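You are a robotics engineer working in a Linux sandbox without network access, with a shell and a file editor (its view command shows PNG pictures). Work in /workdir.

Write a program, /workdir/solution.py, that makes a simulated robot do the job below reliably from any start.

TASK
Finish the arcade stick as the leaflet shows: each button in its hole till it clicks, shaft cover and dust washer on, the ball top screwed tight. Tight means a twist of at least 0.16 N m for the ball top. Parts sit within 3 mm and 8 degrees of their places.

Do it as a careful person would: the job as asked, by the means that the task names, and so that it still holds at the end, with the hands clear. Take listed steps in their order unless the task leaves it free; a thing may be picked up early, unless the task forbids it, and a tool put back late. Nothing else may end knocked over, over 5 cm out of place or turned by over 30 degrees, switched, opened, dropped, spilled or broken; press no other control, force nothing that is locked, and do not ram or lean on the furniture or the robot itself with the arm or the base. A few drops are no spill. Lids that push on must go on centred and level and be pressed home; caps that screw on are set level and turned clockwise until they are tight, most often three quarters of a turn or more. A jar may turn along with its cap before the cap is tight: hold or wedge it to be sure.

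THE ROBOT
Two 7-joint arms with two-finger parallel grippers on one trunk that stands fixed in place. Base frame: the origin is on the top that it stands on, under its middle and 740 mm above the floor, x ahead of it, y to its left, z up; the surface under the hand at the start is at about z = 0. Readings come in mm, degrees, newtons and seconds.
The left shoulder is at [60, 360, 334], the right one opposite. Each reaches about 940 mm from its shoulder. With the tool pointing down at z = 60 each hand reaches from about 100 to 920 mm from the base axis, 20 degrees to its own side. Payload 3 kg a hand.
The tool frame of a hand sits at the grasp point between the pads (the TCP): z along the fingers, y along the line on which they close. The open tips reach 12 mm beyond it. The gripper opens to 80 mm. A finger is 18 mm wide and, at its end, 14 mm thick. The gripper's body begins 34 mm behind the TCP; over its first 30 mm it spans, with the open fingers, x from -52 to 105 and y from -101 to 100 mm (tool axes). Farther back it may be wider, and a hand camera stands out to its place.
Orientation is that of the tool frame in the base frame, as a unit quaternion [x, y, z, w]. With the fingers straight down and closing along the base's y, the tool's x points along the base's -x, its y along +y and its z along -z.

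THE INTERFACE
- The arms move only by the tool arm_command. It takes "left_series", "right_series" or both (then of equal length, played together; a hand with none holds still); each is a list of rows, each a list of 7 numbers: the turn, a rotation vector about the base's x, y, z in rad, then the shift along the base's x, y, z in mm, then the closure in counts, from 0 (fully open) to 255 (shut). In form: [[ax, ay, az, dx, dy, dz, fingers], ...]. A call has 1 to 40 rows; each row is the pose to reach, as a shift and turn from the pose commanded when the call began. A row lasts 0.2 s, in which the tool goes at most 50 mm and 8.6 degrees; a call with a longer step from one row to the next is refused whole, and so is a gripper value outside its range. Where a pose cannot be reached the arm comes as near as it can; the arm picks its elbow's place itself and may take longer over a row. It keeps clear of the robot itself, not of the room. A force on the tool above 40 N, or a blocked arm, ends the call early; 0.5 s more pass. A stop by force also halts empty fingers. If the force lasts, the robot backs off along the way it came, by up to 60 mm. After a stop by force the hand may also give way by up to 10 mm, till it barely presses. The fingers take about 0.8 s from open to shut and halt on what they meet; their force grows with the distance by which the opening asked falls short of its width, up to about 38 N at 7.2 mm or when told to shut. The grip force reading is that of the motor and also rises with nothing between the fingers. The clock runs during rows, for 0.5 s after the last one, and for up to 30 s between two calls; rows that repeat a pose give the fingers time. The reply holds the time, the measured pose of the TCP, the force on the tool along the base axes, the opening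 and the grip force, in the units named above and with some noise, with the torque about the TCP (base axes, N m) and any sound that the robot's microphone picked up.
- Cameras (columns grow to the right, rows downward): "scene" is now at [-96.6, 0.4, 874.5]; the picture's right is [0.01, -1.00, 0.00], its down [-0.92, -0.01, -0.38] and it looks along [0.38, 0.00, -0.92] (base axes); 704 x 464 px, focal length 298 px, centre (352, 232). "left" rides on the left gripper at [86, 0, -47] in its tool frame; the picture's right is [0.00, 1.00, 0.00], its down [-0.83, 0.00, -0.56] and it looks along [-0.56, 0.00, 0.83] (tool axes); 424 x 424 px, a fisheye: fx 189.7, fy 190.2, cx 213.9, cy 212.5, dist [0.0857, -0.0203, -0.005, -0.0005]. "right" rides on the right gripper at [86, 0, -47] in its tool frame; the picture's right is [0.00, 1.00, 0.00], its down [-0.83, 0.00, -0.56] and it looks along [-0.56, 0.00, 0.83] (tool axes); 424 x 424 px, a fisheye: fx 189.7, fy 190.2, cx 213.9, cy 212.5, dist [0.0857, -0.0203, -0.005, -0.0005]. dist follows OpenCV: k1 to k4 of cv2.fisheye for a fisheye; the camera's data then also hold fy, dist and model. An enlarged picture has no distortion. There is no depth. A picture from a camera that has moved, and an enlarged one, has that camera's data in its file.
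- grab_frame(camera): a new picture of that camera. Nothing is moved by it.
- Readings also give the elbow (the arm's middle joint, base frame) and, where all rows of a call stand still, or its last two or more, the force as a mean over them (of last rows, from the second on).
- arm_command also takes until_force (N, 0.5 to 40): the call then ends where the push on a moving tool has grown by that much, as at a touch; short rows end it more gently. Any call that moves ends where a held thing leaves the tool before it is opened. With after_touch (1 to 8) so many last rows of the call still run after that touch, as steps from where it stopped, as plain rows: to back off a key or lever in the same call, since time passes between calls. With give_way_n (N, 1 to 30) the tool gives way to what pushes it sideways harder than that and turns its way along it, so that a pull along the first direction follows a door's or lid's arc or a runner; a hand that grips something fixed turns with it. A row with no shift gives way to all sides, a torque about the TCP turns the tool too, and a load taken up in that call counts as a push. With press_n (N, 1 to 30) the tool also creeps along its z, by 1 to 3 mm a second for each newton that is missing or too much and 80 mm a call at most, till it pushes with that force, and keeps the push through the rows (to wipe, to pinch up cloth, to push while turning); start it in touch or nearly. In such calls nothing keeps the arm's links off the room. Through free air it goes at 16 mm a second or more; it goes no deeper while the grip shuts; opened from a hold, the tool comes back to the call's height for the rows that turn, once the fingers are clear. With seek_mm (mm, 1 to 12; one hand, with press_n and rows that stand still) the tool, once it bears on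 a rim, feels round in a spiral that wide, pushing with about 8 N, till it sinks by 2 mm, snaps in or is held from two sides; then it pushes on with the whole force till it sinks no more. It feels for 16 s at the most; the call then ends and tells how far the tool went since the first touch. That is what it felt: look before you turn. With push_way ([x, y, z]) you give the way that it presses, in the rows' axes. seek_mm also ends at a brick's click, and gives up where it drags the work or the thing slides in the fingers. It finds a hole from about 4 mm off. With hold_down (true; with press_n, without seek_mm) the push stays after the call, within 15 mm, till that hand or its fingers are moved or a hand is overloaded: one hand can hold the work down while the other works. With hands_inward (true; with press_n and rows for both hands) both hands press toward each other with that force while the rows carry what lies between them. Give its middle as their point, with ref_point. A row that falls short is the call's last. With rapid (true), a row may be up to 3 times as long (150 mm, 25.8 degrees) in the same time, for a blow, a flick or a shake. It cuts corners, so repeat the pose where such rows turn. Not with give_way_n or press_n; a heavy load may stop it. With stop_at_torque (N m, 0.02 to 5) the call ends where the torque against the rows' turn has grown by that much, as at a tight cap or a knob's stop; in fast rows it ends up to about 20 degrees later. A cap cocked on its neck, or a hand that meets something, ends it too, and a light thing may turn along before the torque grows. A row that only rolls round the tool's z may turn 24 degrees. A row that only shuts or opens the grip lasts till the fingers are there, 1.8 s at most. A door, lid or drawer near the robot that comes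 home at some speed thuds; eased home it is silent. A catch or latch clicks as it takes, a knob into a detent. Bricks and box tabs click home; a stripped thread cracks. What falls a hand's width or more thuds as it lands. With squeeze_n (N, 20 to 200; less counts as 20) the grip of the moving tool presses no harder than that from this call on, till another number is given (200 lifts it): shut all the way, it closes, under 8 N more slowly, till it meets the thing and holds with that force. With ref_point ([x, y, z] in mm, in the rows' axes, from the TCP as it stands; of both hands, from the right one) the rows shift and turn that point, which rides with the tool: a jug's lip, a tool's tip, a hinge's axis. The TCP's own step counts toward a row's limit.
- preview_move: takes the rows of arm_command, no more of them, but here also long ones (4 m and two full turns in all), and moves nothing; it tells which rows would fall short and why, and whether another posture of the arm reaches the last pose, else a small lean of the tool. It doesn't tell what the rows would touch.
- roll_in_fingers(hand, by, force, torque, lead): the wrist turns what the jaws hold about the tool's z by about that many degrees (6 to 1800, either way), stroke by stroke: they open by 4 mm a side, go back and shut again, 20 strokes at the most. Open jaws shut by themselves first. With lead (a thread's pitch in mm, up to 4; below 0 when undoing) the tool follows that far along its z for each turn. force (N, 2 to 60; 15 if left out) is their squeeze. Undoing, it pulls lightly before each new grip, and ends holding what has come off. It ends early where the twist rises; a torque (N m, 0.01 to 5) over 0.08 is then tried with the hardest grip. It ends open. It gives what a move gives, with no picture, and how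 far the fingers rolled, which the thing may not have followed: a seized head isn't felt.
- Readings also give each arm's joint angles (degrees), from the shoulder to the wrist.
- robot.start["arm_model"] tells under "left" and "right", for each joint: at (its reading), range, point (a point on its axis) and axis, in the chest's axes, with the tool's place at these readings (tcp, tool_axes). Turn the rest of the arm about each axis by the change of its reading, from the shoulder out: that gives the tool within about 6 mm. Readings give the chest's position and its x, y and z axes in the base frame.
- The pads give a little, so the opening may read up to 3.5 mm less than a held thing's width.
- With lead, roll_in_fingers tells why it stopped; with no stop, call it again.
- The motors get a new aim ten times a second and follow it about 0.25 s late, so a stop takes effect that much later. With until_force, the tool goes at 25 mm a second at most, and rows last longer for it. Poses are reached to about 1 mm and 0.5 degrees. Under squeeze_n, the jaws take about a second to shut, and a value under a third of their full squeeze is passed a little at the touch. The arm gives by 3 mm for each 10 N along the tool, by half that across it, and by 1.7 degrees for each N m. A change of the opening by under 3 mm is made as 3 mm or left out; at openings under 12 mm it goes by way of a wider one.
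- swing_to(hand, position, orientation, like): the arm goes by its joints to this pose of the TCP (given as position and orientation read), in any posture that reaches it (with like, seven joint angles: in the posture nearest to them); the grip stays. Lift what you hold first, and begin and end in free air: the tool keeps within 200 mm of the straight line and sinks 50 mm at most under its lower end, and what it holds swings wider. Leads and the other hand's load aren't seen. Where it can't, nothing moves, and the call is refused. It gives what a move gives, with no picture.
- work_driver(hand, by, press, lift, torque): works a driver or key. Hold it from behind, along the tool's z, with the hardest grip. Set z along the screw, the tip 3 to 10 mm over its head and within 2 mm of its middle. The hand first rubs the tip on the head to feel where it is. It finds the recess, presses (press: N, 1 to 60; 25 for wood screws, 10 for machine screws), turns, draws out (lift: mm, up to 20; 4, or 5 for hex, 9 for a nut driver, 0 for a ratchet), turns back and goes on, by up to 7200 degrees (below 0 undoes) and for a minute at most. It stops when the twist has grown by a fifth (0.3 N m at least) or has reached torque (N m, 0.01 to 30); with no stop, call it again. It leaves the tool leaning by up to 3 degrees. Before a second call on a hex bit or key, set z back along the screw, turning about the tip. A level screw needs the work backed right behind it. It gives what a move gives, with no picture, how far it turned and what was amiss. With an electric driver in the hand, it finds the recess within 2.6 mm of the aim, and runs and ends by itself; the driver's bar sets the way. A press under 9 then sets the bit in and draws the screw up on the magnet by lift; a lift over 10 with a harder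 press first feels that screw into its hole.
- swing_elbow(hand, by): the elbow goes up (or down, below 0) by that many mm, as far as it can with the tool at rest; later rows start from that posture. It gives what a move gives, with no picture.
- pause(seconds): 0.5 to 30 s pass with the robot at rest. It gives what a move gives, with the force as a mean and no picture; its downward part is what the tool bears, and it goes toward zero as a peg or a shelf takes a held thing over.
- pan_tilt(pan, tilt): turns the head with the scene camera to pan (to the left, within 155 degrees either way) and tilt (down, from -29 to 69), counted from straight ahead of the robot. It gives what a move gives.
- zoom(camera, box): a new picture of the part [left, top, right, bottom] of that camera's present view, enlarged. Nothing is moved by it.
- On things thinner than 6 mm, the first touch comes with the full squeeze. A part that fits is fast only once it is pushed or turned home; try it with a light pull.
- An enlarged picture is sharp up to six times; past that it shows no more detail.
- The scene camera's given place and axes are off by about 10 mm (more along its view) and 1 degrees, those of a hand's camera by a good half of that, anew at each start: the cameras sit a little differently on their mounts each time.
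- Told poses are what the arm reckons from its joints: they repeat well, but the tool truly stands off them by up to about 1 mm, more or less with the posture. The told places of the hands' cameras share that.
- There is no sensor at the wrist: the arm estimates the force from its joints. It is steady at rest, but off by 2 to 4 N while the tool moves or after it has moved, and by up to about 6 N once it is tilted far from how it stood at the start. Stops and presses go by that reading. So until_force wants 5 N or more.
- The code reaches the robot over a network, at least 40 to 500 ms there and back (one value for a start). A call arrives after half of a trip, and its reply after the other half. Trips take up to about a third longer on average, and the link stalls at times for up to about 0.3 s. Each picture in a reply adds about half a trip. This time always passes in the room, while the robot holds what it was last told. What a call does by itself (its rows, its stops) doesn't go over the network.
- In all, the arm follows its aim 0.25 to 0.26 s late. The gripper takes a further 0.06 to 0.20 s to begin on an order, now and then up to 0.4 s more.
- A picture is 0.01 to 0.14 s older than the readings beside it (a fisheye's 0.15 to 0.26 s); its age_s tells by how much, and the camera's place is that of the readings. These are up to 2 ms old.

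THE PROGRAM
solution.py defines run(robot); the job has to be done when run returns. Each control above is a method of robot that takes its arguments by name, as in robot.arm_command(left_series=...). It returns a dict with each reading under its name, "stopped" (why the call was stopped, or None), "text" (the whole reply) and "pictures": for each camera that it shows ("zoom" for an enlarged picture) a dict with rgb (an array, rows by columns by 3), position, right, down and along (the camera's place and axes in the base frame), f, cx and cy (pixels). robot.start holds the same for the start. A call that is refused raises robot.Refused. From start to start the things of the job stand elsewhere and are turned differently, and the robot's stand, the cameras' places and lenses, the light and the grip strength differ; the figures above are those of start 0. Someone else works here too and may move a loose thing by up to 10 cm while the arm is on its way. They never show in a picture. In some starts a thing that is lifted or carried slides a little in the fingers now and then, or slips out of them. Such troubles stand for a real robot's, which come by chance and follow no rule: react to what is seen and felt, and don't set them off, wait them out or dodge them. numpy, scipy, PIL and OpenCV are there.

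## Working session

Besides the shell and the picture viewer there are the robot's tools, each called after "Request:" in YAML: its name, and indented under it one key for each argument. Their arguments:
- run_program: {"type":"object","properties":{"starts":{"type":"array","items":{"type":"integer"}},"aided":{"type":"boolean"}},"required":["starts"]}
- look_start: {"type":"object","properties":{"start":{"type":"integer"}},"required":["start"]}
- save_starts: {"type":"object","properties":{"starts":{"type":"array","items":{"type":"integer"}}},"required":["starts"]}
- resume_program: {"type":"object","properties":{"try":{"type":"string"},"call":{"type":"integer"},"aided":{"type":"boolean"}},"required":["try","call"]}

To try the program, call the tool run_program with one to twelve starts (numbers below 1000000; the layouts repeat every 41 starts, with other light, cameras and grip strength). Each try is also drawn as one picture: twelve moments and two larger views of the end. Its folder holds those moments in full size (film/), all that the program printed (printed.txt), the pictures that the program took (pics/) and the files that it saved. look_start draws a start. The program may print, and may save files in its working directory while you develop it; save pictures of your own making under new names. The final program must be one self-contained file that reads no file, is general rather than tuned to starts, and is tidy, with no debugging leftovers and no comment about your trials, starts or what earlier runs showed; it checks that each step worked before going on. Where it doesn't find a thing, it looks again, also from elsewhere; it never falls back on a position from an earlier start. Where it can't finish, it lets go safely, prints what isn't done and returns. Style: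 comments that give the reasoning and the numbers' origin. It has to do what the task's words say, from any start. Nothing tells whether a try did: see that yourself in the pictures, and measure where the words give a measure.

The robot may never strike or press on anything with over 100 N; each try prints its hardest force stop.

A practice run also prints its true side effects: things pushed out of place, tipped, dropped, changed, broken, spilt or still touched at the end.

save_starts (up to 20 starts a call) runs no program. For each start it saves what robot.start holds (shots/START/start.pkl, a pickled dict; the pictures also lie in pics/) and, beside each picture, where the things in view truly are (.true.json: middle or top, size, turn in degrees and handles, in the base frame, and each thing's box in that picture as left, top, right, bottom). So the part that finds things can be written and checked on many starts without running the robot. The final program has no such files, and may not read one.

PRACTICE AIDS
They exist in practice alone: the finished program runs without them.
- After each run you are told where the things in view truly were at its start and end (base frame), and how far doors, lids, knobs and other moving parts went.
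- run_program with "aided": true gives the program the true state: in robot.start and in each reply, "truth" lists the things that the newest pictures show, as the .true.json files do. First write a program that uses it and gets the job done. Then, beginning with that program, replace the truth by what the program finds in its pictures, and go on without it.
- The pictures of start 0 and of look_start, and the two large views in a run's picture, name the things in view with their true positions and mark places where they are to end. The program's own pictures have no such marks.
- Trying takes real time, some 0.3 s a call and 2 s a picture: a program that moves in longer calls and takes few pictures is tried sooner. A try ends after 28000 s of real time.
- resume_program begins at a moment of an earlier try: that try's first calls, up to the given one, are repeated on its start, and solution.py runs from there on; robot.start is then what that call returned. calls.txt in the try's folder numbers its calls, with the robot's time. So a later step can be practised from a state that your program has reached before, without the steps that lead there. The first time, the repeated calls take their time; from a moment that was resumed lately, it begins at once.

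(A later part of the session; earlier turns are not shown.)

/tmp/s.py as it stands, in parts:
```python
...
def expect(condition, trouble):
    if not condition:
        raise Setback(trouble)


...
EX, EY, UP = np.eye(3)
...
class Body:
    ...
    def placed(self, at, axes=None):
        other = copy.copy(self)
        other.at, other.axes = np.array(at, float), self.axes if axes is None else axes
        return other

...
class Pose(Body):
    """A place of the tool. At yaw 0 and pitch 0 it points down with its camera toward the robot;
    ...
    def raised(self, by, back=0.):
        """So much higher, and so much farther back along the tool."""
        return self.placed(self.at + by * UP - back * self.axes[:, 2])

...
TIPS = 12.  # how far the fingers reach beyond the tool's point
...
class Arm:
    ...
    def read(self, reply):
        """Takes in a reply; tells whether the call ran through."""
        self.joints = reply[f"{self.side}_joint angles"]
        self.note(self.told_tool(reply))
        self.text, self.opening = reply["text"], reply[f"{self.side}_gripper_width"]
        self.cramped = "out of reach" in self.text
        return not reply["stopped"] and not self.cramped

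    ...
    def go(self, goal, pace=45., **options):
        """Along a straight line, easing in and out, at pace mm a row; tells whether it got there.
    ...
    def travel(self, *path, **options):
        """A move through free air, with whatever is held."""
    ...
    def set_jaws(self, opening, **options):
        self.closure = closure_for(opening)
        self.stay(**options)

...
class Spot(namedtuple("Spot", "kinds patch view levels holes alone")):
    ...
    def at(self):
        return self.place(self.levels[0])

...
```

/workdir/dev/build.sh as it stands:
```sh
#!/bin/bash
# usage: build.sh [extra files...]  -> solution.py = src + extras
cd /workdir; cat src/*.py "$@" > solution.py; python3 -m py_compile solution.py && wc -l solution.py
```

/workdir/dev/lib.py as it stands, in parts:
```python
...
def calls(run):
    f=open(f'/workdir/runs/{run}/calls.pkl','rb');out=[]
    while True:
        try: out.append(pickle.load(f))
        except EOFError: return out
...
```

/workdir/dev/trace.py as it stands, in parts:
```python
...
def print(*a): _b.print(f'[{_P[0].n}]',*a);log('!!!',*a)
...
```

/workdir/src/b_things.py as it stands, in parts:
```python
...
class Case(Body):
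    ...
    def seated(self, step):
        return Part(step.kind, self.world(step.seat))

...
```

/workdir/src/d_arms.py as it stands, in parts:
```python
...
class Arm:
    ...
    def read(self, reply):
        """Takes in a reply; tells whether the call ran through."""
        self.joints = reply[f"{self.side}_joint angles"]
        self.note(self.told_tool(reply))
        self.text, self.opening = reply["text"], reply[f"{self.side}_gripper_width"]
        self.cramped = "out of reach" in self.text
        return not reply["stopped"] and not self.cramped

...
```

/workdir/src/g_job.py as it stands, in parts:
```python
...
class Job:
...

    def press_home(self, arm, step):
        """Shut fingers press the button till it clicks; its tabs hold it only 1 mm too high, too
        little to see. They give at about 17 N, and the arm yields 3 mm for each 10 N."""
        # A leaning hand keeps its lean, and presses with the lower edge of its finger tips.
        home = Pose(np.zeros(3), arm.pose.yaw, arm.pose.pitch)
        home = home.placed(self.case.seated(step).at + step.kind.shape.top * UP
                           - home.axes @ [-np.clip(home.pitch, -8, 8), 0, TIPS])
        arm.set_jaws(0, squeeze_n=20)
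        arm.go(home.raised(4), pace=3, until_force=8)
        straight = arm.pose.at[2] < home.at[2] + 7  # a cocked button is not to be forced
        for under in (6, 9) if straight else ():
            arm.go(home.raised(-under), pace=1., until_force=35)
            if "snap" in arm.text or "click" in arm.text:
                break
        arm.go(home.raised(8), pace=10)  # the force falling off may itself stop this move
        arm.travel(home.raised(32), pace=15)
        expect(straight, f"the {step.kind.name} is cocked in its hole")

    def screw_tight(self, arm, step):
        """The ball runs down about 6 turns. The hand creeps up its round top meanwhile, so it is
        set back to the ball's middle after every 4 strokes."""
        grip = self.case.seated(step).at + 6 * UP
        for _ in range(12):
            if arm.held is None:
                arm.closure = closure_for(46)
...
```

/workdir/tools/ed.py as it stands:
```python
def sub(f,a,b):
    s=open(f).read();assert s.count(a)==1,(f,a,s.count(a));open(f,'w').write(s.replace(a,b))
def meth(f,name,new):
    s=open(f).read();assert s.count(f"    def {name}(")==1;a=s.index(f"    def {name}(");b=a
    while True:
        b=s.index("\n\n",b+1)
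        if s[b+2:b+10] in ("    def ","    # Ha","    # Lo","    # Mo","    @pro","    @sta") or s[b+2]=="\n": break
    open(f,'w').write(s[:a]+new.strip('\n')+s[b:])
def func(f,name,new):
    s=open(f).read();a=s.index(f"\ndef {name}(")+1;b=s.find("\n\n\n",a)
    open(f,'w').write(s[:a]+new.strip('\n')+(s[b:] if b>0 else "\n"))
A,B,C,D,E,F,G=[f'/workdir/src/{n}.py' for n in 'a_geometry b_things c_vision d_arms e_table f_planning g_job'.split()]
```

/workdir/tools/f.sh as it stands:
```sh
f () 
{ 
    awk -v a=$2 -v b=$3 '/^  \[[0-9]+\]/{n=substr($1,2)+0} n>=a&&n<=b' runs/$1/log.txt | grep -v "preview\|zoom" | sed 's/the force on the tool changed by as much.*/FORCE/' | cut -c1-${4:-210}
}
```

```bash
cd /workdir; cat > dev/t32.py <<'E'
exec(open('/workdir/dev/lib.py').read())
run,a,b=sys.argv[1],int(sys.argv[2]),int(sys.argv[3])
C=calls(run);prev=None
for n,(name,kw,r) in enumerate(C):
    if a<=n<=b and name=='arm_command':
        side='left' if 'left_series' in kw else 'right'
        goal=np.array(prev[side+'_position'])+kw[side+'_series'][-1][3:6]
        print(n,side[0],'goal',goal,'err',np.array(r[side+'_position'])-goal,'J',np.round(r[side+'_joint angles']),'el',np.round(r[side+'_elbow']),r['stopped'] and r['stopped'][:70])
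    if 'left_position' in r: prev=r
E
python3 dev/t32.py 040_start28 282 328; . tools/f.sh; f 040_start28 525 562 190
```

```text
282 l goal [420.   17.9 399.5] err [0.8 0.7 0.9] J [ 50. -11.  -6. 121.  -1.  70. -31.] el [ 79. 352. 660.] None
283 l goal [ 420.   -287.57  135.  ] err [-0.4  -0.43 -0.6 ] J [ 59.  47.   2.  76.  -2.  56. -43.] el [204. 110. 487.] None
284 l goal [ 243.71 -287.57  135.  ] err [-0.01  0.27  0.4 ] J [ 33.  49.  50.  96. -43.  57.  -6.] el [253. 158. 503.] None
285 l goal [ 243.71 -287.57   90.2 ] err [-0.21  0.07 -0.8 ] J [ 35.  52.  46.  96. -46.  52.  -5.] el [258. 146. 482.] None
288 l goal [ 243.45 -286.44   54.8 ] err [ 0.25 -0.36  0.7 ] J [ 37.  56.  44.  94. -47.  51.  -5.] el [259. 136. 464.] None
289 l goal [ 243.45 -286.44   29.8 ] err [-0.15 -0.16 -0.3 ] J [ 39.  58.  42.  93. -49.  49.  -4.] el [260. 129. 449.] None
290 l goal [ 243.3 -286.6   29.5] err [0.  0.1 0.2] J [ 39.  58.  42.  93. -49.  49.  -4.] el [260. 129. 450.] None
291 l goal [ 243.3 -286.5   54.7] err [0.4 0.2 0.3] J [ 37.  56.  44.  94. -48.  51.  -5.] el [262. 138. 462.] None
292 l goal [ 243.27 -286.59   89.7 ] err [ 0.13  0.19 -0.5 ] J [ 35.  52.  46.  95. -46.  53.  -6.] el [258. 146. 481.] None
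294 l goal [ 243.4 -286.4  135. ] err [-0.2 -0.2  0.1] J [ 34.  48.  49.  96. -43.  57.  -7.] el [252. 158. 504.] None
295 l goal [317.06   7.18 135.  ] err [-0.36 -0.18 -0.1 ] J [-26.  17.  76. 148. -33.  32. -27.] el [194. 337. 631.] None
296 l goal [317.06   7.18 104.13] err [ 0.44  0.02 -0.23] J [-15.  21.  63. 146. -40.  31. -22.] el [223. 327. 615.] None
299 l goal [318.23   7.64  86.31] err [0.07 0.16 0.29] J [ -9.  23.  56. 146. -45.  30. -18.] el [236. 319. 606.] None
300 l goal [318.23   7.64  74.31] err [-1.33 -1.94  3.59] J [ -7.  25.  54. 145. -48.  29. -17.] el [243. 315. 601.] stopped in row 12 (left hand): the force on the tool changed by as muc
301 l goal [318.23   7.64  74.31] err [-1.23 -1.84  3.69] J [ -7.  25.  54. 145. -48.  29. -17.] el [243. 315. 601.] None
302 l goal [317.    5.8  78. ] err [-0.5 -1.4 -3.6] J [ -5.  25.  52. 145. -49.  28. -16.] el [245. 311. 599.] stopped in row 3 (left hand): it sank and bears again, or is held from
303 l goal [316.5   4.4  74.4] err [0.2 0.1 0.1] J [ -6.  25.  53. 145. -48.  29. -17.] el [246. 313. 598.] None
304 l goal [316.7   4.5  74.5] err [ 0.   0.  -0.1] J [ -6.  25.  53. 145. -48.  29. -17.] el [246. 313. 598.] None
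305 l goal [316.7   4.5  99.4] err [-0.3  0.  -0.3] J [-12.  21.  60. 146. -42.  30. -22.] el [225. 321. 613.] None
306 l goal [316.4   4.5  99.1] err [ 0.   0.  -0.1] J [-12.  21.  60. 146. -42.  30. -22.] el [225. 321. 613.] None
307 l goal [318.34   8.82  77.22] err [-0.84 -1.72 10.78] J [ -9.  23.  56. 146. -44.  29. -20.] el [233. 318. 608.] stopped in row 6 (left hand): the force on the tool changed by as much
308 l goal [318.34   8.82  81.22] err [-0.24 -0.72 -1.02] J [ -7.  24.  54. 145. -46.  29. -19.] el [240. 316. 603.] None
309 l goal [318.34   8.82 105.22] err [0.26 0.48 1.18] J [-14.  20.  62. 147. -39.  30. -24.] el [216. 324. 619.] None
310 l goal [318.6   9.3 106.4] err [ 0.  -0.1 -0.1] J [-14.  20.  62. 147. -39.  30. -24.] el [216. 324. 619.] None
311 r goal [ 329.9 -659.4  400.4] err [0. 0. 0.] J [-46. -28.  -2. 137.  -1.  71. -27.] el [   6. -307.  652.] None
313 l goal [318.6   9.2 300. ] err [ 0.2  0.2 -0.4] J [-64.  32. 122. 140. -32.  63. -27.] el [182. 448. 624.] None
314 l goal [329.66 659.49 400.  ] err [ 0.14 -0.79  0.2 ] J [-144.   68.  125.  132.  -50.   99.   17.] el [-125.  576.  496.] None
315 l goal [329.66 659.49 400.  ] err [-0.06  0.51  0.1 ] J [-145.   68.  125.  132.  -50.   99.   18.] el [-126.  575.  494.] None
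320 r goal [318.09   7.95 135.  ] err [0.31 0.15 0.2 ] J [ 54.   5.   1. 147.   0.  28. -45.] el [ 123. -272.  642.] None
321 r goal [318.09   7.95 106.6 ] err [ 0.11 -0.15 -0.7 ] J [ 54.   9.   1. 147.  -0.  24. -45.] el [ 137. -252.  632.] None
324 r goal [318.2   7.8 105.9] err [-0.1  0.   0. ] J [ 54.   9.   1. 147.  -0.  24. -45.] el [ 137. -252.  632.] None
325 r goal [317.77   7.29  77.2 ] err [0.23 0.11 0.2 ] J [ 54.  14.   1. 147.  -1.  19. -45.] el [ 152. -232.  620.] None
326 r goal [317.77   7.29  67.2 ] err [0.33 0.51 6.2 ] J [ 53.  15.   1. 147.  -1.  18. -45.] el [ 154. -230.  618.] None
327 r goal [317.77   7.29  81.2 ] err [-0.97 -0.99 -7.  ] J [ 53.  14.   1. 147.  -1.  19. -45.] el [ 153. -231.  619.] None
328 r goal [317.77   7.29 105.2 ] err [0.23 0.21 1.1 ] J [ 53.   9.   2. 147.  -1.  23. -45.] el [ 138. -253.  633.] None
!!! Setback: the right arm has no free way back
  [550] 753.5s arm l 1  at [329.5, 659.6, 400.1] f [-2.6, 0.9, 0.2] tz -0.05 w 0.0 
  [552] 755.9s arm r 6 {'until_force': 8} at [203.6, 207.8, 100.1] f [-1.1, -1.3, -3.2] tz -0.16 w 46.2 
  [554] 758.1s arm r 6 {'until_force': 8} at [225.5, 207.9, 120.8] f [-3.1, 0.9, -2.2] tz -0.09 w 46.2 
  [556] 760.3s arm r 6 {'until_force': 8} at [246.3, 207.4, 142.0] f [-0.8, -0.7, -1.5] tz -0.09 w 46.2 
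LOOSENED right [246.3 207.4 142. ] [61.3, 23.7, 10.8, 116.8, -6.8, 40.3, 1.1]
  [557] 761.1s arm r 1  at [246.3, 207.4, 141.9] f [-0.9, -0.6, -1.6] tz -0.07 w 46.2 
=== STEP 9 ball top
  [559] 763.6s arm r 7  at [420.4, 207.3, 142.7] f [-1.0, 0.4, -1.6] tz -0.01 w 46.2 
  [560] 768.7s arm r 23  at [419.2, -659.3, 399.6] f [-1.4, 1.3, -0.9] tz -0.08 w 46.2 
  [561] 770.3s arm r 5  at [330.0, -659.3, 399.9] f [1.0, 1.9, 1.0] tz -0.05 w 46.2 
  [562] 771.6s arm r 3  at [330.0, -659.2, 399.8] f [1.1, 1.5, 0.6] tz -0.06 w 46.2 
```

```bash
cd /workdir; cat runs/0{29,36,38,40}_*/log.txt | grep "until_force': 35" | sed 's/stopped in row.*as much[^|]*/FORCE/' | awk '{k=($0~/snap|click/)?"snap":"none"; c[k]++; if(k=="none") print substr($0,1,200)} END{for(k in c) print k,c[k]}'; echo; cat runs/0{29,36,38,40}_*/log.txt | grep "heard" | grep -v "until_force': 35" | cut -c1-220 | head -20; echo; cat runs/0{29,36,38,40}_*/log.txt | grep -A1 "until_force': 35" | grep "40 N\|above" | cut -c1-260 | head
```

```text
  [87] 146.6s arm l 11 {'until_force': 35} at [319.4, -261.7, 74.3] f [-3.4, 8.8, 15.0] tz 0.08 w 0.0 
none 1
snap 165

  [663] 1197.0s arm l 6  at [398.0, 90.1, 300.2] f [-1.0, -2.0, 0.5] tz -0.19 w 61.6 heard: thud
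  [821] 1489.0s arm r 9  at [417.9, -89.7, 300.4] f [-3.4, 1.1, 2.8] tz -0.09 w 61.6 heard: thud, thud
  [468] 788.2s arm r 4  at [292.1, 126.6, 130.3] f [-0.6, 0.7, 0.9] tz -0.03 w 60.8 heard: thud
  [610] 1065.3s arm r 5  at [264.7, 128.0, 123.2] f [-0.2, 1.0, 0.7] tz 0.03 w 61.2 heard: thud
  [637] 1109.1s arm r 4  at [263.5, 125.4, 122.6] f [-0.1, 0.6, 1.1] tz -0.02 w 61.2 heard: thud
  [609] 1055.9s arm l 4  at [382.7, 90.5, 299.5] f [-1.6, -1.8, -3.8] tz 0.02 w 61.6 heard: thud
  [730] 1282.3s arm r 4  at [345.4, -55.9, 299.8] f [-0.3, 0.8, -0.6] tz -0.03 w 61.4 heard: thud
  [648] 1165.2s arm r 4  at [382.8, -90.4, 299.8] f [1.5, 1.2, -0.7] tz 0.21 w 61.5 heard: thud, thud
  [816] 1487.1s arm r 4  at [382.5, -89.5, 299.5] f [0.2, 0.6, 0.1] tz 0.19 w 61.1 heard: thud, thud

  [87] 181.1s arm r 12 {'until_force': 35} at [153.0, 1.6, 74.5] f [-0.9, -0.9, -0.9] tz -0.01 w 0.0 heard: snap | stopped in row 9 (right hand): the force on the tool passed its limit at 40 N (the readings are from after the stop); the commanded pose is now t
  [206] 421.1s arm l 12 {'until_force': 35} at [189.5, 15.2, 75.1] f [1.0, -0.8, -0.6] tz -0.04 w 0.0 heard: snap | stopped in row 9 (left hand): the force on the tool passed its limit at 40 N (the readings are from after the stop); the commanded pose is now t
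  [199] 361.9s arm l 11 {'until_force': 35} at [150.4, 78.9, 74.9] f [-0.8, 1.1, 6.5] tz 0.03 w 0.0 heard: snap | stopped in row 9 (left hand): the force on the tool passed its limit at 40 N (the readings are from after the stop); the commanded pose is now the
  [236] 430.7s arm l 12 {'until_force': 35} at [184.8, 90.5, 74.8] f [0.4, 0.3, 1.6] tz 0.24 w 0.0 heard: snap | stopped in row 10 (left hand): the force on the tool passed its limit at 40 N (the readings are from after the stop); the commanded pose is now the
  [144] 262.6s arm r 12 {'until_force': 35} at [349.8, -55.6, 73.2] f [-1.0, 1.3, 0.6] tz 0.11 w 0.0 heard: snap | stopped in row 11 (right hand): the force on the tool passed its limit at 40 N (the readings are from after the stop); the commanded pose is now 
  [119] 212.1s arm r 11 {'until_force': 35} at [345.2, -10.5, 73.6] f [-0.9, -1.3, 2.6] tz -0.11 w 0.0 heard: snap | stopped in row 10 (right hand): the force on the tool passed its limit at 40 N (the readings are from after the stop); the commanded pose is no
  [338] 611.9s arm r 12 {'until_force': 35} at [287.4, -74.4, 74.7] f [-2.0, 2.4, 5.1] tz 0.07 w 0.0 heard: snap | stopped in row 10 (right hand): the force on the tool passed its limit at 40 N (the readings are from after the stop); the commanded pose is now 
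  [81] 145.9s arm r 11 {'until_force': 35} at [336.5, -152.7, 74.8] f [-1.8, 0.4, -0.5] tz 0.05 w 0.0 heard: snap | stopped in row 10 (right hand): the force on the tool passed its limit at 40 N (the readings are from after the stop); the commanded pose is now
  [98] 178.4s arm r 12 {'until_force': 35} at [317.1, -47.4, 74.8] f [-1.6, 0.7, 2.1] tz 0.12 w 0.0 heard: snap | stopped in row 10 (right hand): the force on the tool passed its limit at 40 N (the readings are from after the stop); the commanded pose is now t
  [315] 554.9s arm r 11 {'until_force': 35} at [297.1, -120.9, 74.3] f [0.9, -0.1, -0.2] tz 0.07 w 0.0 heard: snap | stopped in row 9 (right hand): the force on the tool passed its limit at 40 N (the readings are from after the stop); the commanded pose is now
```

```bash
cd /workdir; python3 - <<'E'
exec(open('/workdir/tools/ed.py').read())
sub(D,'''        self.cramped = "out of reach" in self.text
''','''        self.push, self.cramped = reply[f"{self.side}_force"][2], "out of reach" in self.text
''')
meth(G,'press_home','''
    def press_home(self, arm, step):
        """Shut fingers press the button till it clicks; its tabs hold it only 1 mm too high, too
        little to see. They give at about 17 N, and the arm yields 3 mm for each 10 N."""
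        def clicks(under):
            arm.go(home.raised(-under), pace=1., until_force=35)
            return "snap" in arm.text or "click" in arm.text

        def bears():
            """One that is home already does not click again, but takes more than its tabs do."""
            return arm.push > 22 or "stopped in row" in arm.text

        # A leaning hand keeps its lean, and presses with the lower edge of its finger tips.
        home = Pose(np.zeros(3), arm.pose.yaw, arm.pose.pitch)
        home = home.placed(self.case.seated(step).at + step.kind.shape.top * UP
                           - home.axes @ [-np.clip(home.pitch, -8, 8), 0, TIPS])
        arm.set_jaws(0, squeeze_n=20)
        arm.go(home.raised(4), pace=3, until_force=8)
        straight = arm.pose.at[2] < home.at[2] + 7  # a cocked button is not to be forced
        fast = straight and (clicks(6) or clicks(10) or bears())
        arm.go(home.raised(8), pace=10)  # the force falling off may itself stop this move
        arm.travel(home.raised(32), pace=15)
        expect(fast, f"the {step.kind.name} does not click home")
''')
E
dev/build.sh dev/hook.py dev/trace.py
```

```text
1886 solution.py
```

Request:
run_program:
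  starts: [82,83,84,85,86,87,88,89,90,91,92,93]
  aided: true

```text
start 82: the program ran to its end; ended at 1008 s after 438 calls; force stops 0; side effects: none; picture: runs/041_start82/film.png
truly, at the start (base frame, mm): arcade stick case middle [320.0, -15.0, 45.0], turned -90.0 degrees; shaft cover middle [296.0, 224.0, 14.0], turned -127.0 degrees; dust washer middle [387.0, 227.0, 23.0], turned -93.0 degrees; large blue button middle [421.0, -183.0, 14.0], turned 77.0 degrees; large yellow button middle [450.0, -5.0, 14.0], turned -53.0 degrees; large red button middle [310.0, -309.0, 14.0], turned 81.0 degrees; large green button middle [100.0, -134.0, 14.0], turned -18.0 degrees; large red button middle [170.0, 7.0, 14.0], turned 39.0 degrees; large blue button middle [254.0, -249.0, 14.0], turned 54.0 degrees; small orange button middle [84.0, 91.0, 14.0], turned 175.0 degrees; ball top middle [170.0, 98.0, 16.0], turned 23.0 degrees; hard drive middle [408.0, 317.0, 54.0], turned -90.0 degrees; peg board middle [408.0, 204.0, 13.0], turned -93.0 degrees; hard drive middle [408.0, 355.0, 54.0], turned -90.0 degrees; arcade stick leaflet middle [597.0, -45.0, 133.0], turned -87.0 degrees; hard drive middle [408.0, 393.0, 54.0], turned -90.0 degrees
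truly, at the end (base frame, mm): arcade stick case middle [319.0, -15.0, 45.0], turned -90.0 degrees; shaft cover middle [311.0, 63.0, 66.0], turned -126.0 degrees; dust washer middle [311.0, 63.0, 53.0], turned -93.0 degrees; large blue button middle [331.0, -27.0, 47.0], turned 92.0 degrees; large yellow button middle [344.0, -64.0, 47.0], turned -54.0 degrees; large red button middle [305.0, -62.0, 47.0], turned 78.0 degrees; large green button middle [292.0, -23.0, 47.0], turned -14.0 degrees; large red button middle [342.0, -101.0, 47.0], turned 39.0 degrees; large blue button middle [303.0, -101.0, 47.0], turned 42.0 degrees; small orange button middle [377.0, 7.0, 47.0], turned 131.0 degrees; ball top middle [311.0, 63.0, 97.0], turned 107.0 degrees; server frame middle [320.0, 635.0, 25.0], turned -90.0 degrees; drive spacer middle [465.0, 635.0, 10.0], turned -90.0 degrees; hard drive middle [408.0, 431.0, 54.0], turned -90.0 degrees; game server leaflet middle [618.0, 635.0, 133.0], turned -90.0 degrees; thumb nut middle [334.0, 431.0, 26.0], turned -90.0 degrees
[168] Setback: no blue button is at [ 256. -251.]
[438] The arcade stick is finished.

start 83: the program ran to its end; ended at 1048 s after 495 calls; force stops 2, the hardest at 40 N; side effects: none; picture: runs/041_start83/film.png
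truly, at the start (base frame, mm): arcade stick case middle [204.0, -72.0, 45.0], turned 106.0 degrees; shaft cover middle [364.0, 55.0, 14.0], turned -48.0 degrees; dust washer middle [310.0, 182.0, 23.0], turned -88.0 degrees; large blue button middle [218.0, -312.0, 14.0], turned -44.0 degrees; large yellow button middle [89.0, 135.0, 14.0], turned 17.0 degrees; large red button middle [361.0, -377.0, 14.0], turned -109.0 degrees; large green button middle [406.0, -170.0, 14.0], turned -33.0 degrees; large red button middle [327.0, -288.0, 14.0], turned -27.0 degrees; large blue button middle [434.0, -259.0, 14.0], turned 112.0 degrees; small orange button middle [514.0, 213.0, 14.0], turned -36.0 degrees; ball top middle [193.0, 122.0, 16.0], turned 42.0 degrees; hard drive middle [408.0, 267.0, 54.0], turned -90.0 degrees; hard drive middle [408.0, 305.0, 54.0], turned -90.0 degrees; hard drive middle [408.0, 343.0, 54.0], turned -90.0 degrees; hard drive middle [408.0, 381.0, 54.0], turned -90.0 degrees; arcade stick leaflet middle [585.0, -114.0, 133.0], turned -93.0 degrees
truly, at the end (base frame, mm): arcade stick case middle [204.0, -72.0, 45.0], turned 107.0 degrees; shaft cover middle [234.0, -145.0, 66.0], turned 55.0 degrees; dust washer middle [235.0, -145.0, 53.0], turned -87.0 degrees; large blue button middle [196.0, 15.0, 47.0], turned -104.0 degrees; large yellow button middle [167.0, -32.0, 47.0], turned 34.0 degrees; large red button middle [158.0, 4.0, 47.0], turned -94.0 degrees; large green button middle [228.0, -57.0, 47.0], turned -54.0 degrees; large red button middle [205.0, -23.0, 47.0], turned -26.0 degrees; large blue button middle [189.0, -64.0, 47.0], turned 83.0 degrees; small orange button middle [155.0, -110.0, 47.0], turned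 -39.0 degrees; ball top middle [234.0, -145.0, 97.0], turned -98.0 degrees; server frame middle [320.0, 585.0, 25.0], turned -90.0 degrees; drive spacer middle [465.0, 585.0, 10.0], turned -90.0 degrees; game server leaflet middle [619.0, 585.0, 133.0], turned -90.0 degrees; card holder middle [340.0, 847.0, 11.0], turned -90.0 degrees
[495] The arcade stick is finished.

start 84: the program ran to its end; ended at 909 s after 446 calls; force stops 2, the hardest at 40 N; side effects: none; picture: runs/041_start84/film.png
truly, at the start (base frame, mm): arcade stick case middle [248.0, 31.0, 45.0], turned 172.0 degrees; shaft cover middle [395.0, -159.0, 14.0], turned 178.0 degrees; dust washer middle [366.0, 283.0, 23.0], turned -118.0 degrees; large blue button middle [115.0, -121.0, 14.0], turned -30.0 degrees; large yellow button middle [163.0, 265.0, 14.0], turned -158.0 degrees; large red button middle [410.0, -235.0, 14.0], turned -172.0 degrees; large green button middle [205.0, -270.0, 14.0], turned 71.0 degrees; large red button middle [342.0, -207.0, 14.0], turned -88.0 degrees; large blue button middle [190.0, -154.0, 14.0], turned 165.0 degrees; small orange button middle [463.0, 74.0, 14.0], turned 31.0 degrees; ball top middle [268.0, 225.0, 16.0], turned 109.0 degrees; hard drive middle [408.0, 405.0, 54.0], turned -90.0 degrees; hard drive middle [408.0, 367.0, 54.0], turned -90.0 degrees; hard drive middle [408.0, 443.0, 54.0], turned -90.0 degrees; hard drive middle [408.0, 481.0, 54.0], turned -90.0 degrees; antenna middle [334.0, 399.0, 47.0], turned -90.0 degrees
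truly, at the end (base frame, mm): arcade stick case middle [249.0, 30.0, 45.0], turned 172.0 degrees; shaft cover middle [327.0, 27.0, 66.0], turned -165.0 degrees; dust washer middle [326.0, 28.0, 53.0], turned -119.0 degrees; large blue button middle [235.0, 20.0, 47.0], turned -29.0 degrees; large yellow button middle [197.0, 13.0, 47.0], turned -129.0 degrees; large red button middle [161.0, 20.0, 47.0], turned -158.0 degrees; large green button middle [245.0, 58.0, 47.0], turned -36.0 degrees; large red button middle [204.0, 52.0, 47.0], turned -148.0 degrees; large blue button middle [166.0, 59.0, 47.0], turned 135.0 degrees; small orange button middle [263.0, -30.0, 47.0], turned 15.0 degrees; ball top middle [327.0, 27.0, 97.0], turned 162.0 degrees; server frame middle [320.0, 685.0, 25.0], turned -90.0 degrees; hard drive middle [408.0, 481.0, 54.0], turned -90.0 degrees; thumb nut middle [334.0, 481.0, 26.0], turned -90.0 degrees; drive spacer middle [465.0, 685.0, 10.0], turned -90.0 degrees; hard drive middle [408.0, 443.0, 54.0], turned -90.0 degrees
[446] The arcade stick is finished.

start 85: the program ran to its end; ended at 1234 s after 486 calls; force stops 1, the hardest at 40 N; side effects: none; picture: runs/041_start85/film.png
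truly, at the start (base frame, mm): arcade stick case middle [327.0, -107.0, 45.0], turned -86.0 degrees; dust washer middle [320.0, 132.0, 23.0], turned -73.0 degrees; large blue button middle [388.0, -325.0, 14.0], turned 46.0 degrees; large yellow button middle [143.0, 37.0, 14.0], turned 143.0 degrees; large red button middle [81.0, -231.0, 14.0], turned -95.0 degrees; large green button middle [387.0, -409.0, 14.0], turned 6.0 degrees; large red button middle [207.0, -334.0, 14.0], turned 11.0 degrees; large blue button middle [129.0, -87.0, 14.0], turned 98.0 degrees; small orange button middle [157.0, 108.0, 14.0], turned -128.0 degrees; ball top middle [228.0, 203.0, 16.0], turned -152.0 degrees; arcade stick leaflet middle [594.0, -37.0, 133.0], turned -86.0 degrees; hard drive middle [408.0, 267.0, 54.0], turned -90.0 degrees; hard drive middle [408.0, 305.0, 54.0], turned -90.0 degrees; peg board middle [347.0, 117.0, 13.0], turned -73.0 degrees; antenna middle [334.0, 261.0, 47.0], turned -90.0 degrees; hard drive middle [408.0, 343.0, 54.0], turned -90.0 degrees
truly, at the end (base frame, mm): arcade stick case middle [327.0, -108.0, 45.0], turned -85.0 degrees; shaft cover middle [312.0, -30.0, 66.0], turned -164.0 degrees; dust washer middle [311.0, -31.0, 53.0], turned -74.0 degrees; large blue button middle [316.0, -195.0, 47.0], turned 76.0 degrees; large yellow button middle [354.0, -155.0, 47.0], turned 142.0 degrees; large red button middle [355.0, -192.0, 47.0], turned -33.0 degrees; large green button middle [300.0, -118.0, 47.0], turned 37.0 degrees; large red button middle [315.0, -156.0, 47.0], turned -77.0 degrees; large blue button middle [339.0, -119.0, 47.0], turned 100.0 degrees; small orange button middle [383.0, -81.0, 47.0], turned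 -104.0 degrees; ball top middle [312.0, -30.0, 97.0], turned -113.0 degrees; server frame middle [320.0, 585.0, 25.0], turned -90.0 degrees; drive spacer middle [465.0, 585.0, 10.0], turned -90.0 degrees; game server leaflet middle [619.0, 585.0, 133.0], turned -90.0 degrees; card holder middle [340.0, 847.0, 11.0], turned -90.0 degrees
[486] The arcade stick is finished.

start 86: the program ran to its end; ended at 1112 s after 574 calls; force stops 0; side effects: none; picture: runs/041_start86/film.png
truly, at the start (base frame, mm): arcade stick case middle [171.0, -14.0, 45.0], turned 79.0 degrees; shaft cover middle [169.0, 202.0, 14.0], turned 120.0 degrees; dust washer middle [345.0, 297.0, 23.0], turned -88.0 degrees; large blue button middle [324.0, 131.0, 14.0], turned 76.0 degrees; large yellow button middle [325.0, 50.0, 14.0], turned 10.0 degrees; large red button middle [322.0, -109.0, 14.0], turned 110.0 degrees; large green button middle [135.0, -224.0, 14.0], turned 160.0 degrees; large red button middle [464.0, -148.0, 14.0], turned -22.0 degrees; large blue button middle [318.0, -185.0, 14.0], turned -20.0 degrees; small orange button middle [433.0, 193.0, 14.0], turned 9.0 degrees; ball top middle [426.0, 65.0, 16.0], turned 87.0 degrees; arcade stick leaflet middle [583.0, 116.0, 133.0], turned -91.0 degrees; hard drive middle [408.0, 367.0, 54.0], turned -90.0 degrees; hard drive middle [408.0, 405.0, 54.0], turned -90.0 degrees; peg board middle [368.0, 276.0, 13.0], turned -88.0 degrees; antenna middle [334.0, 361.0, 47.0], turned -90.0 degrees
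truly, at the end (base frame, mm): arcade stick case middle [170.0, -13.0, 45.0], turned 79.0 degrees; shaft cover middle [163.0, -91.0, 66.0], turned 98.0 degrees; dust washer middle [163.0, -91.0, 53.0], turned -88.0 degrees; large blue button middle [161.0, 1.0, 47.0], turned 123.0 degrees; large yellow button middle [156.0, 39.0, 47.0], turned -20.0 degrees; large red button middle [166.0, 75.0, 47.0], turned 125.0 degrees; large green button middle [198.0, -11.0, 47.0], turned 130.0 degrees; large red button middle [194.0, 30.0, 47.0], turned 4.0 degrees; large blue button middle [204.0, 68.0, 47.0], turned -80.0 degrees; small orange button middle [109.0, -24.0, 47.0], turned -155.0 degrees; ball top middle [163.0, -91.0, 97.0], turned -16.0 degrees; server frame middle [320.0, 685.0, 25.0], turned -90.0 degrees; hard drive middle [408.0, 481.0, 54.0], turned -90.0 degrees; thumb nut middle [334.0, 481.0, 26.0], turned -90.0 degrees; drive spacer middle [465.0, 685.0, 10.0], turned -90.0 degrees; hard drive middle [408.0, 443.0, 54.0], turned -90.0 degrees
[110] Setback: the part slipped from the fingers
[142] Setback: the views of the yellow button disagree
[303] Setback: no red button is at [ 462. -146.]
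[574] The arcade stick is finished.

start 87: the program ran to its end; ended at 1025 s after 481 calls; force stops 0; side effects: none; picture: runs/041_start87/film.png
truly, at the start (base frame, mm): arcade stick case middle [320.0, -65.0, 45.0], turned -90.0 degrees; dust washer middle [343.0, 172.0, 23.0], turned -90.0 degrees; large blue button middle [282.0, -255.0, 14.0], turned -14.0 degrees; large yellow button middle [157.0, 252.0, 14.0], turned -13.0 degrees; large red button middle [387.0, -257.0, 14.0], turned 131.0 degrees; large green button middle [449.0, -54.0, 14.0], turned 108.0 degrees; large red button middle [101.0, -160.0, 14.0], turned 45.0 degrees; large blue button middle [366.0, -334.0, 14.0], turned 149.0 degrees; small orange button middle [204.0, 115.0, 14.0], turned -151.0 degrees; ball top middle [195.0, -155.0, 16.0], turned -78.0 degrees; arcade stick leaflet middle [601.0, -24.0, 133.0], turned -90.0 degrees; hard drive middle [408.0, 267.0, 54.0], turned -90.0 degrees; hard drive middle [408.0, 305.0, 54.0], turned -90.0 degrees; peg board middle [365.0, 150.0, 13.0], turned -90.0 degrees; hard drive middle [408.0, 343.0, 54.0], turned -90.0 degrees; antenna middle [334.0, 261.0, 47.0], turned -90.0 degrees
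truly, at the end (base frame, mm): arcade stick case middle [337.0, -95.0, 45.0], turned -89.0 degrees; shaft cover middle [328.0, -17.0, 66.0], turned 157.0 degrees; dust washer middle [328.0, -17.0, 53.0], turned -89.0 degrees; large blue button middle [322.0, -181.0, 47.0], turned -12.0 degrees; large yellow button middle [362.0, -144.0, 47.0], turned -16.0 degrees; large red button middle [323.0, -142.0, 47.0], turned 133.0 degrees; large green button middle [311.0, -104.0, 47.0], turned 107.0 degrees; large red button middle [361.0, -181.0, 47.0], turned 46.0 degrees; large blue button middle [350.0, -107.0, 47.0], turned 150.0 degrees; small orange button middle [395.0, -72.0, 47.0], turned -152.0 degrees; ball top middle [328.0, -17.0, 97.0], turned -144.0 degrees; server frame middle [320.0, 585.0, 25.0], turned -90.0 degrees; drive spacer middle [465.0, 585.0, 10.0], turned -90.0 degrees; game server leaflet middle [619.0, 585.0, 133.0], turned -90.0 degrees; card holder middle [340.0, 847.0, 11.0], turned -90.0 degrees
[26] Setback: the views of the case disagree
[481] The arcade stick is finished.

start 88: the program ran to its end; ended at 1216 s after 567 calls; force stops 0; side effects: none; picture: runs/041_start88/film.png
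truly, at the start (base frame, mm): arcade stick case middle [270.0, 35.0, 45.0], turned -90.0 degrees; shaft cover middle [403.0, 174.0, 14.0], turned -5.0 degrees; dust washer middle [297.0, 284.0, 23.0], turned -89.0 degrees; large blue button middle [270.0, -175.0, 14.0], turned -177.0 degrees; large yellow button middle [219.0, 243.0, 14.0], turned 73.0 degrees; large red button middle [175.0, -196.0, 14.0], turned 117.0 degrees; large green button middle [148.0, 4.0, 14.0], turned 158.0 degrees; large red button middle [250.0, -290.0, 14.0], turned 152.0 degrees; large blue button middle [403.0, 2.0, 14.0], turned -49.0 degrees; small orange button middle [187.0, 308.0, 14.0], turned 112.0 degrees; ball top middle [421.0, 214.0, 16.0], turned 160.0 degrees; arcade stick leaflet middle [545.0, 42.0, 133.0], turned -89.0 degrees; hard drive middle [358.0, 367.0, 54.0], turned -90.0 degrees; hard drive middle [358.0, 405.0, 54.0], turned -90.0 degrees; hard drive middle [358.0, 443.0, 54.0], turned -90.0 degrees; hard drive middle [358.0, 481.0, 54.0], turned -90.0 degrees
truly, at the end (base frame, mm): arcade stick case middle [270.0, 35.0, 45.0], turned -90.0 degrees; shaft cover middle [262.0, 113.0, 66.0], turned -16.0 degrees; dust washer middle [262.0, 113.0, 53.0], turned -89.0 degrees; large blue button middle [253.0, -51.0, 47.0], turned -177.0 degrees; large yellow button middle [294.0, -14.0, 47.0], turned 70.0 degrees; large red button middle [255.0, -12.0, 47.0], turned 121.0 degrees; large green button middle [243.0, 27.0, 47.0], turned 158.0 degrees; large red button middle [292.0, -51.0, 47.0], turned 151.0 degrees; large blue button middle [282.0, 23.0, 47.0], turned -48.0 degrees; small orange button middle [328.0, 57.0, 47.0], turned -22.0 degrees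; ball top middle [262.0, 113.0, 97.0], turned -79.0 degrees; hard drive middle [358.0, 481.0, 54.0], turned -90.0 degrees; server frame middle [270.0, 685.0, 25.0], turned -90.0 degrees; game server leaflet middle [568.0, 685.0, 133.0], turned -90.0 degrees; drive spacer middle [415.0, 685.0, 10.0], turned -90.0 degrees; hard drive middle [358.0, 443.0, 54.0], turned -90.0 degrees
[62] Setback: no red button is at [423. 215.]
[243] Setback: no red button is at [423. 215.]
[567] The arcade stick is finished.

start 89: the program ran to its end; ended at 1245 s after 627 calls; force stops 1, the hardest at 40 N; side effects: none; picture: runs/041_start89/film.png
truly, at the start (base frame, mm): arcade stick case middle [320.0, -65.0, 45.0], turned -90.0 degrees; shaft cover middle [237.0, 176.0, 14.0], turned -133.0 degrees; dust washer middle [358.0, 196.0, 23.0], turned -97.0 degrees; large blue button middle [399.0, -291.0, 14.0], turned -168.0 degrees; large yellow button middle [127.0, -108.0, 14.0], turned -166.0 degrees; large red button middle [147.0, -263.0, 14.0], turned 7.0 degrees; large green button middle [234.0, -255.0, 14.0], turned 43.0 degrees; large red button middle [339.0, -296.0, 14.0], turned -46.0 degrees; large blue button middle [466.0, -110.0, 14.0], turned 106.0 degrees; small orange button middle [192.0, -97.0, 14.0], turned -67.0 degrees; ball top middle [141.0, 20.0, 16.0], turned -59.0 degrees; arcade stick leaflet middle [606.0, -47.0, 133.0], turned -92.0 degrees; hard drive middle [408.0, 267.0, 54.0], turned -90.0 degrees; peg board middle [377.0, 172.0, 13.0], turned -97.0 degrees; hard drive middle [408.0, 305.0, 54.0], turned -90.0 degrees; antenna middle [334.0, 261.0, 47.0], turned -90.0 degrees
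truly, at the end (base frame, mm): arcade stick case middle [319.0, -65.0, 45.0], turned -90.0 degrees; shaft cover middle [311.0, 13.0, 66.0], turned -57.0 degrees; dust washer middle [310.0, 13.0, 53.0], turned -97.0 degrees; large blue button middle [331.0, -77.0, 47.0], turned -167.0 degrees; large yellow button middle [344.0, -114.0, 47.0], turned -166.0 degrees; large red button middle [305.0, -112.0, 47.0], turned -71.0 degrees; large green button middle [292.0, -73.0, 47.0], turned 46.0 degrees; large red button middle [342.0, -151.0, 47.0], turned -96.0 degrees; large blue button middle [303.0, -151.0, 47.0], turned 107.0 degrees; small orange button middle [377.0, -43.0, 47.0], turned -58.0 degrees; ball top middle [311.0, 13.0, 97.0], turned -142.0 degrees; server frame middle [320.0, 585.0, 25.0], turned -90.0 degrees; drive spacer middle [465.0, 585.0, 10.0], turned -90.0 degrees; game server leaflet middle [619.0, 585.0, 133.0], turned -90.0 degrees
[60] Setback: no red button is at [142.  19.]
[80] Setback: the part slipped from the fingers
[132] Setback: the part slipped from the fingers
[185] Setback: the part slipped from the fingers
[209] Setback: the part slipped from the fingers
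[328] Setback: no red button is at [142.  19.]
[418] Setback: a move was stopped
[627] The arcade stick is finished.

start 90: the program ran to its end; ended at 1127 s after 529 calls; force stops 1, the hardest at 40 N; side effects: none; picture: runs/041_start90/film.png
truly, at the start (base frame, mm): arcade stick case middle [212.0, -98.0, 45.0], turned 4.0 degrees; shaft cover middle [425.0, 204.0, 14.0], turned -140.0 degrees; dust washer middle [293.0, 172.0, 23.0], turned -90.0 degrees; large blue button middle [408.0, 74.0, 14.0], turned -28.0 degrees; large yellow button middle [215.0, 59.0, 14.0], turned -149.0 degrees; large red button middle [417.0, -11.0, 14.0], turned -111.0 degrees; large green button middle [392.0, -317.0, 14.0], turned -148.0 degrees; large red button middle [254.0, -378.0, 14.0], turned 141.0 degrees; large blue button middle [248.0, -304.0, 14.0], turned -40.0 degrees; small orange button middle [128.0, 101.0, 14.0], turned -150.0 degrees; ball top middle [301.0, 50.0, 16.0], turned 52.0 degrees; arcade stick leaflet middle [562.0, -76.0, 133.0], turned -92.0 degrees; peg board middle [315.0, 150.0, 13.0], turned -90.0 degrees; hard drive middle [358.0, 267.0, 54.0], turned -90.0 degrees; hard drive middle [358.0, 305.0, 54.0], turned -90.0 degrees; antenna middle [284.0, 261.0, 47.0], turned -90.0 degrees
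truly, at the end (base frame, mm): arcade stick case middle [212.0, -97.0, 45.0], turned 3.0 degrees; shaft cover middle [134.0, -110.0, 66.0], turned 175.0 degrees; dust washer middle [135.0, -110.0, 53.0], turned -90.0 degrees; large blue button middle [223.0, -84.0, 47.0], turned -60.0 degrees; large yellow button middle [259.0, -70.0, 47.0], turned -121.0 degrees; large red button middle [296.0, -70.0, 47.0], turned -112.0 degrees; large green button middle [221.0, -124.0, 47.0], turned -149.0 degrees; large red button middle [260.0, -109.0, 47.0], turned -174.0 degrees; large blue button middle [299.0, -109.0, 47.0], turned -40.0 degrees; small orange button middle [186.0, -40.0, 47.0], turned -105.0 degrees; ball top middle [134.0, -110.0, 97.0], turned 41.0 degrees; server frame middle [270.0, 585.0, 25.0], turned -90.0 degrees; game server leaflet middle [568.0, 585.0, 133.0], turned -90.0 degrees; drive spacer middle [415.0, 585.0, 10.0], turned -90.0 degrees; hard drive middle [358.0, 381.0, 54.0], turned -90.0 degrees
[529] The arcade stick is finished.

start 91: the program ran to its end; ended at 1137 s after 463 calls; force stops 0; side effects: none; picture: runs/041_start91/film.png
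truly, at the start (base frame, mm): arcade stick case middle [287.0, 31.0, 45.0], turned 8.0 degrees; shaft cover middle [456.0, 192.0, 14.0], turned -151.0 degrees; dust washer middle [339.0, 243.0, 23.0], turned -87.0 degrees; large blue button middle [240.0, -238.0, 14.0], turned -172.0 degrees; large yellow button middle [182.0, 234.0, 14.0], turned 108.0 degrees; large red button middle [455.0, -335.0, 14.0], turned 158.0 degrees; large green button middle [301.0, -240.0, 14.0], turned 102.0 degrees; large red button middle [366.0, -204.0, 14.0], turned 71.0 degrees; large blue button middle [227.0, -134.0, 14.0], turned -89.0 degrees; small orange button middle [61.0, 81.0, 14.0], turned 122.0 degrees; ball top middle [107.0, 251.0, 16.0], turned 2.0 degrees; hard drive middle [408.0, 393.0, 54.0], turned -90.0 degrees; hard drive middle [408.0, 431.0, 54.0], turned -90.0 degrees; hard drive middle [408.0, 355.0, 54.0], turned -90.0 degrees; hard drive middle [408.0, 317.0, 54.0], turned -90.0 degrees; arcade stick leaflet middle [605.0, 106.0, 133.0], turned -93.0 degrees
truly, at the end (base frame, mm): arcade stick case middle [287.0, 30.0, 45.0], turned 8.0 degrees; shaft cover middle [211.0, 11.0, 66.0], turned 109.0 degrees; dust washer middle [210.0, 11.0, 53.0], turned -59.0 degrees; large blue button middle [374.0, 25.0, 47.0], turned -171.0 degrees; large yellow button middle [332.0, 61.0, 47.0], turned 107.0 degrees; large red button middle [369.0, 64.0, 47.0], turned 173.0 degrees; large green button middle [298.0, 4.0, 47.0], turned 103.0 degrees; large red button middle [335.0, 22.0, 47.0], turned 71.0 degrees; large blue button middle [297.0, 43.0, 47.0], turned -90.0 degrees; small orange button middle [257.0, 84.0, 47.0], turned 108.0 degrees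; ball top middle [211.0, 11.0, 97.0], turned 18.0 degrees; server frame middle [320.0, 635.0, 25.0], turned -90.0 degrees; drive spacer middle [465.0, 635.0, 10.0], turned -90.0 degrees; hard drive middle [408.0, 431.0, 54.0], turned -90.0 degrees; game server leaflet middle [618.0, 635.0, 133.0], turned -90.0 degrees; thumb nut middle [334.0, 431.0, 26.0], turned -90.0 degrees
[463] The arcade stick is finished.

start 92: the program ran to its end; ended at 957 s after 463 calls; force stops 1, the hardest at 40 N; side effects: none; picture: runs/041_start92/film.png
truly, at the start (base frame, mm): arcade stick case middle [237.0, 87.0, 45.0], turned -161.0 degrees; shaft cover middle [222.0, 350.0, 14.0], turned -141.0 degrees; dust washer middle [317.0, 332.0, 23.0], turned -75.0 degrees; large blue button middle [279.0, -206.0, 14.0], turned -48.0 degrees; large yellow button middle [225.0, 248.0, 14.0], turned -4.0 degrees; large red button middle [164.0, -173.0, 14.0], turned -116.0 degrees; large green button middle [241.0, -85.0, 14.0], turned 56.0 degrees; large red button middle [417.0, -231.0, 14.0], turned -4.0 degrees; large blue button middle [408.0, -102.0, 14.0], turned 149.0 degrees; small orange button middle [437.0, 140.0, 14.0], turned -43.0 degrees; ball top middle [444.0, 284.0, 16.0], turned -103.0 degrees; arcade stick leaflet middle [608.0, 47.0, 133.0], turned -89.0 degrees; hard drive middle [408.0, 417.0, 54.0], turned -90.0 degrees; antenna middle [334.0, 411.0, 47.0], turned -90.0 degrees; hard drive middle [408.0, 455.0, 54.0], turned -90.0 degrees; antenna middle [334.0, 449.0, 47.0], turned -90.0 degrees
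truly, at the end (base frame, mm): arcade stick case middle [238.0, 87.0, 45.0], turned -161.0 degrees; shaft cover middle [308.0, 121.0, 66.0], turned -125.0 degrees; dust washer middle [309.0, 121.0, 53.0], turned -75.0 degrees; large blue button middle [151.0, 75.0, 47.0], turned -63.0 degrees; large yellow button middle [200.0, 48.0, 47.0], turned -4.0 degrees; large red button middle [188.0, 86.0, 47.0], turned -145.0 degrees; large green button middle [221.0, 110.0, 47.0], turned 56.0 degrees; large red button middle [164.0, 38.0, 47.0], turned 26.0 degrees; large blue button middle [230.0, 72.0, 47.0], turned 179.0 degrees; small orange button middle [278.0, 40.0, 47.0], turned -58.0 degrees; ball top middle [309.0, 121.0, 97.0], turned 22.0 degrees; hard drive middle [408.0, 531.0, 54.0], turned -90.0 degrees; thumb nut middle [334.0, 531.0, 26.0], turned -90.0 degrees; hard drive middle [408.0, 493.0, 54.0], turned -90.0 degrees; server frame middle [320.0, 735.0, 25.0], turned -90.0 degrees; large heat sink middle [272.0, 519.0, 35.0], turned -90.0 degrees
[463] The arcade stick is finished.

start 93: the program ran to its end; ended at 1137 s after 527 calls; force stops 0; side effects: none; picture: runs/041_start93/film.png
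truly, at the start (base frame, mm): arcade stick case middle [312.0, 42.0, 45.0], turned -89.0 degrees; dust washer middle [318.0, 290.0, 23.0], turned -94.0 degrees; large blue button middle [155.0, -21.0, 14.0], turned -171.0 degrees; large yellow button middle [166.0, 197.0, 14.0], turned 122.0 degrees; large red button middle [444.0, -293.0, 14.0], turned -83.0 degrees; large green button middle [400.0, -207.0, 14.0], turned -131.0 degrees; large red button middle [231.0, -192.0, 14.0], turned -178.0 degrees; large blue button middle [167.0, -156.0, 14.0], turned -104.0 degrees; small orange button middle [463.0, -70.0, 14.0], turned 118.0 degrees; ball top middle [444.0, 106.0, 16.0], turned -143.0 degrees; arcade stick leaflet middle [604.0, -12.0, 133.0], turned -89.0 degrees; hard drive middle [408.0, 367.0, 54.0], turned -90.0 degrees; hard drive middle [408.0, 405.0, 54.0], turned -90.0 degrees; hard drive middle [408.0, 443.0, 54.0], turned -90.0 degrees; hard drive middle [408.0, 481.0, 54.0], turned -90.0 degrees; antenna middle [334.0, 361.0, 47.0], turned -90.0 degrees
truly, at the end (base frame, mm): arcade stick case middle [312.0, 42.0, 45.0], turned -89.0 degrees; shaft cover middle [303.0, 120.0, 66.0], turned -38.0 degrees; dust washer middle [303.0, 120.0, 53.0], turned -94.0 degrees; large blue button middle [324.0, 30.0, 47.0], turned -171.0 degrees; large yellow button middle [337.0, -7.0, 47.0], turned 122.0 degrees; large red button middle [335.0, -44.0, 47.0], turned -75.0 degrees; large green button middle [285.0, 34.0, 47.0], turned -116.0 degrees; large red button middle [298.0, -5.0, 47.0], turned 173.0 degrees; large blue button middle [296.0, -44.0, 47.0], turned -99.0 degrees; small orange button middle [370.0, 65.0, 47.0], turned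 117.0 degrees; ball top middle [303.0, 120.0, 97.0], turned -47.0 degrees; server frame middle [320.0, 685.0, 25.0], turned -90.0 degrees; hard drive middle [408.0, 481.0, 54.0], turned -90.0 degrees; thumb nut middle [334.0, 481.0, 26.0], turned -90.0 degrees; drive spacer middle [465.0, 685.0, 10.0], turned -90.0 degrees; hard drive middle [408.0, 443.0, 54.0], turned -90.0 degrees
[67] Setback: the part slipped from the fingers
[219] Setback: the part slipped from the fingers
[271] Setback: no red button is at [445. 106.]
[527] The arcade stick is finished.
```

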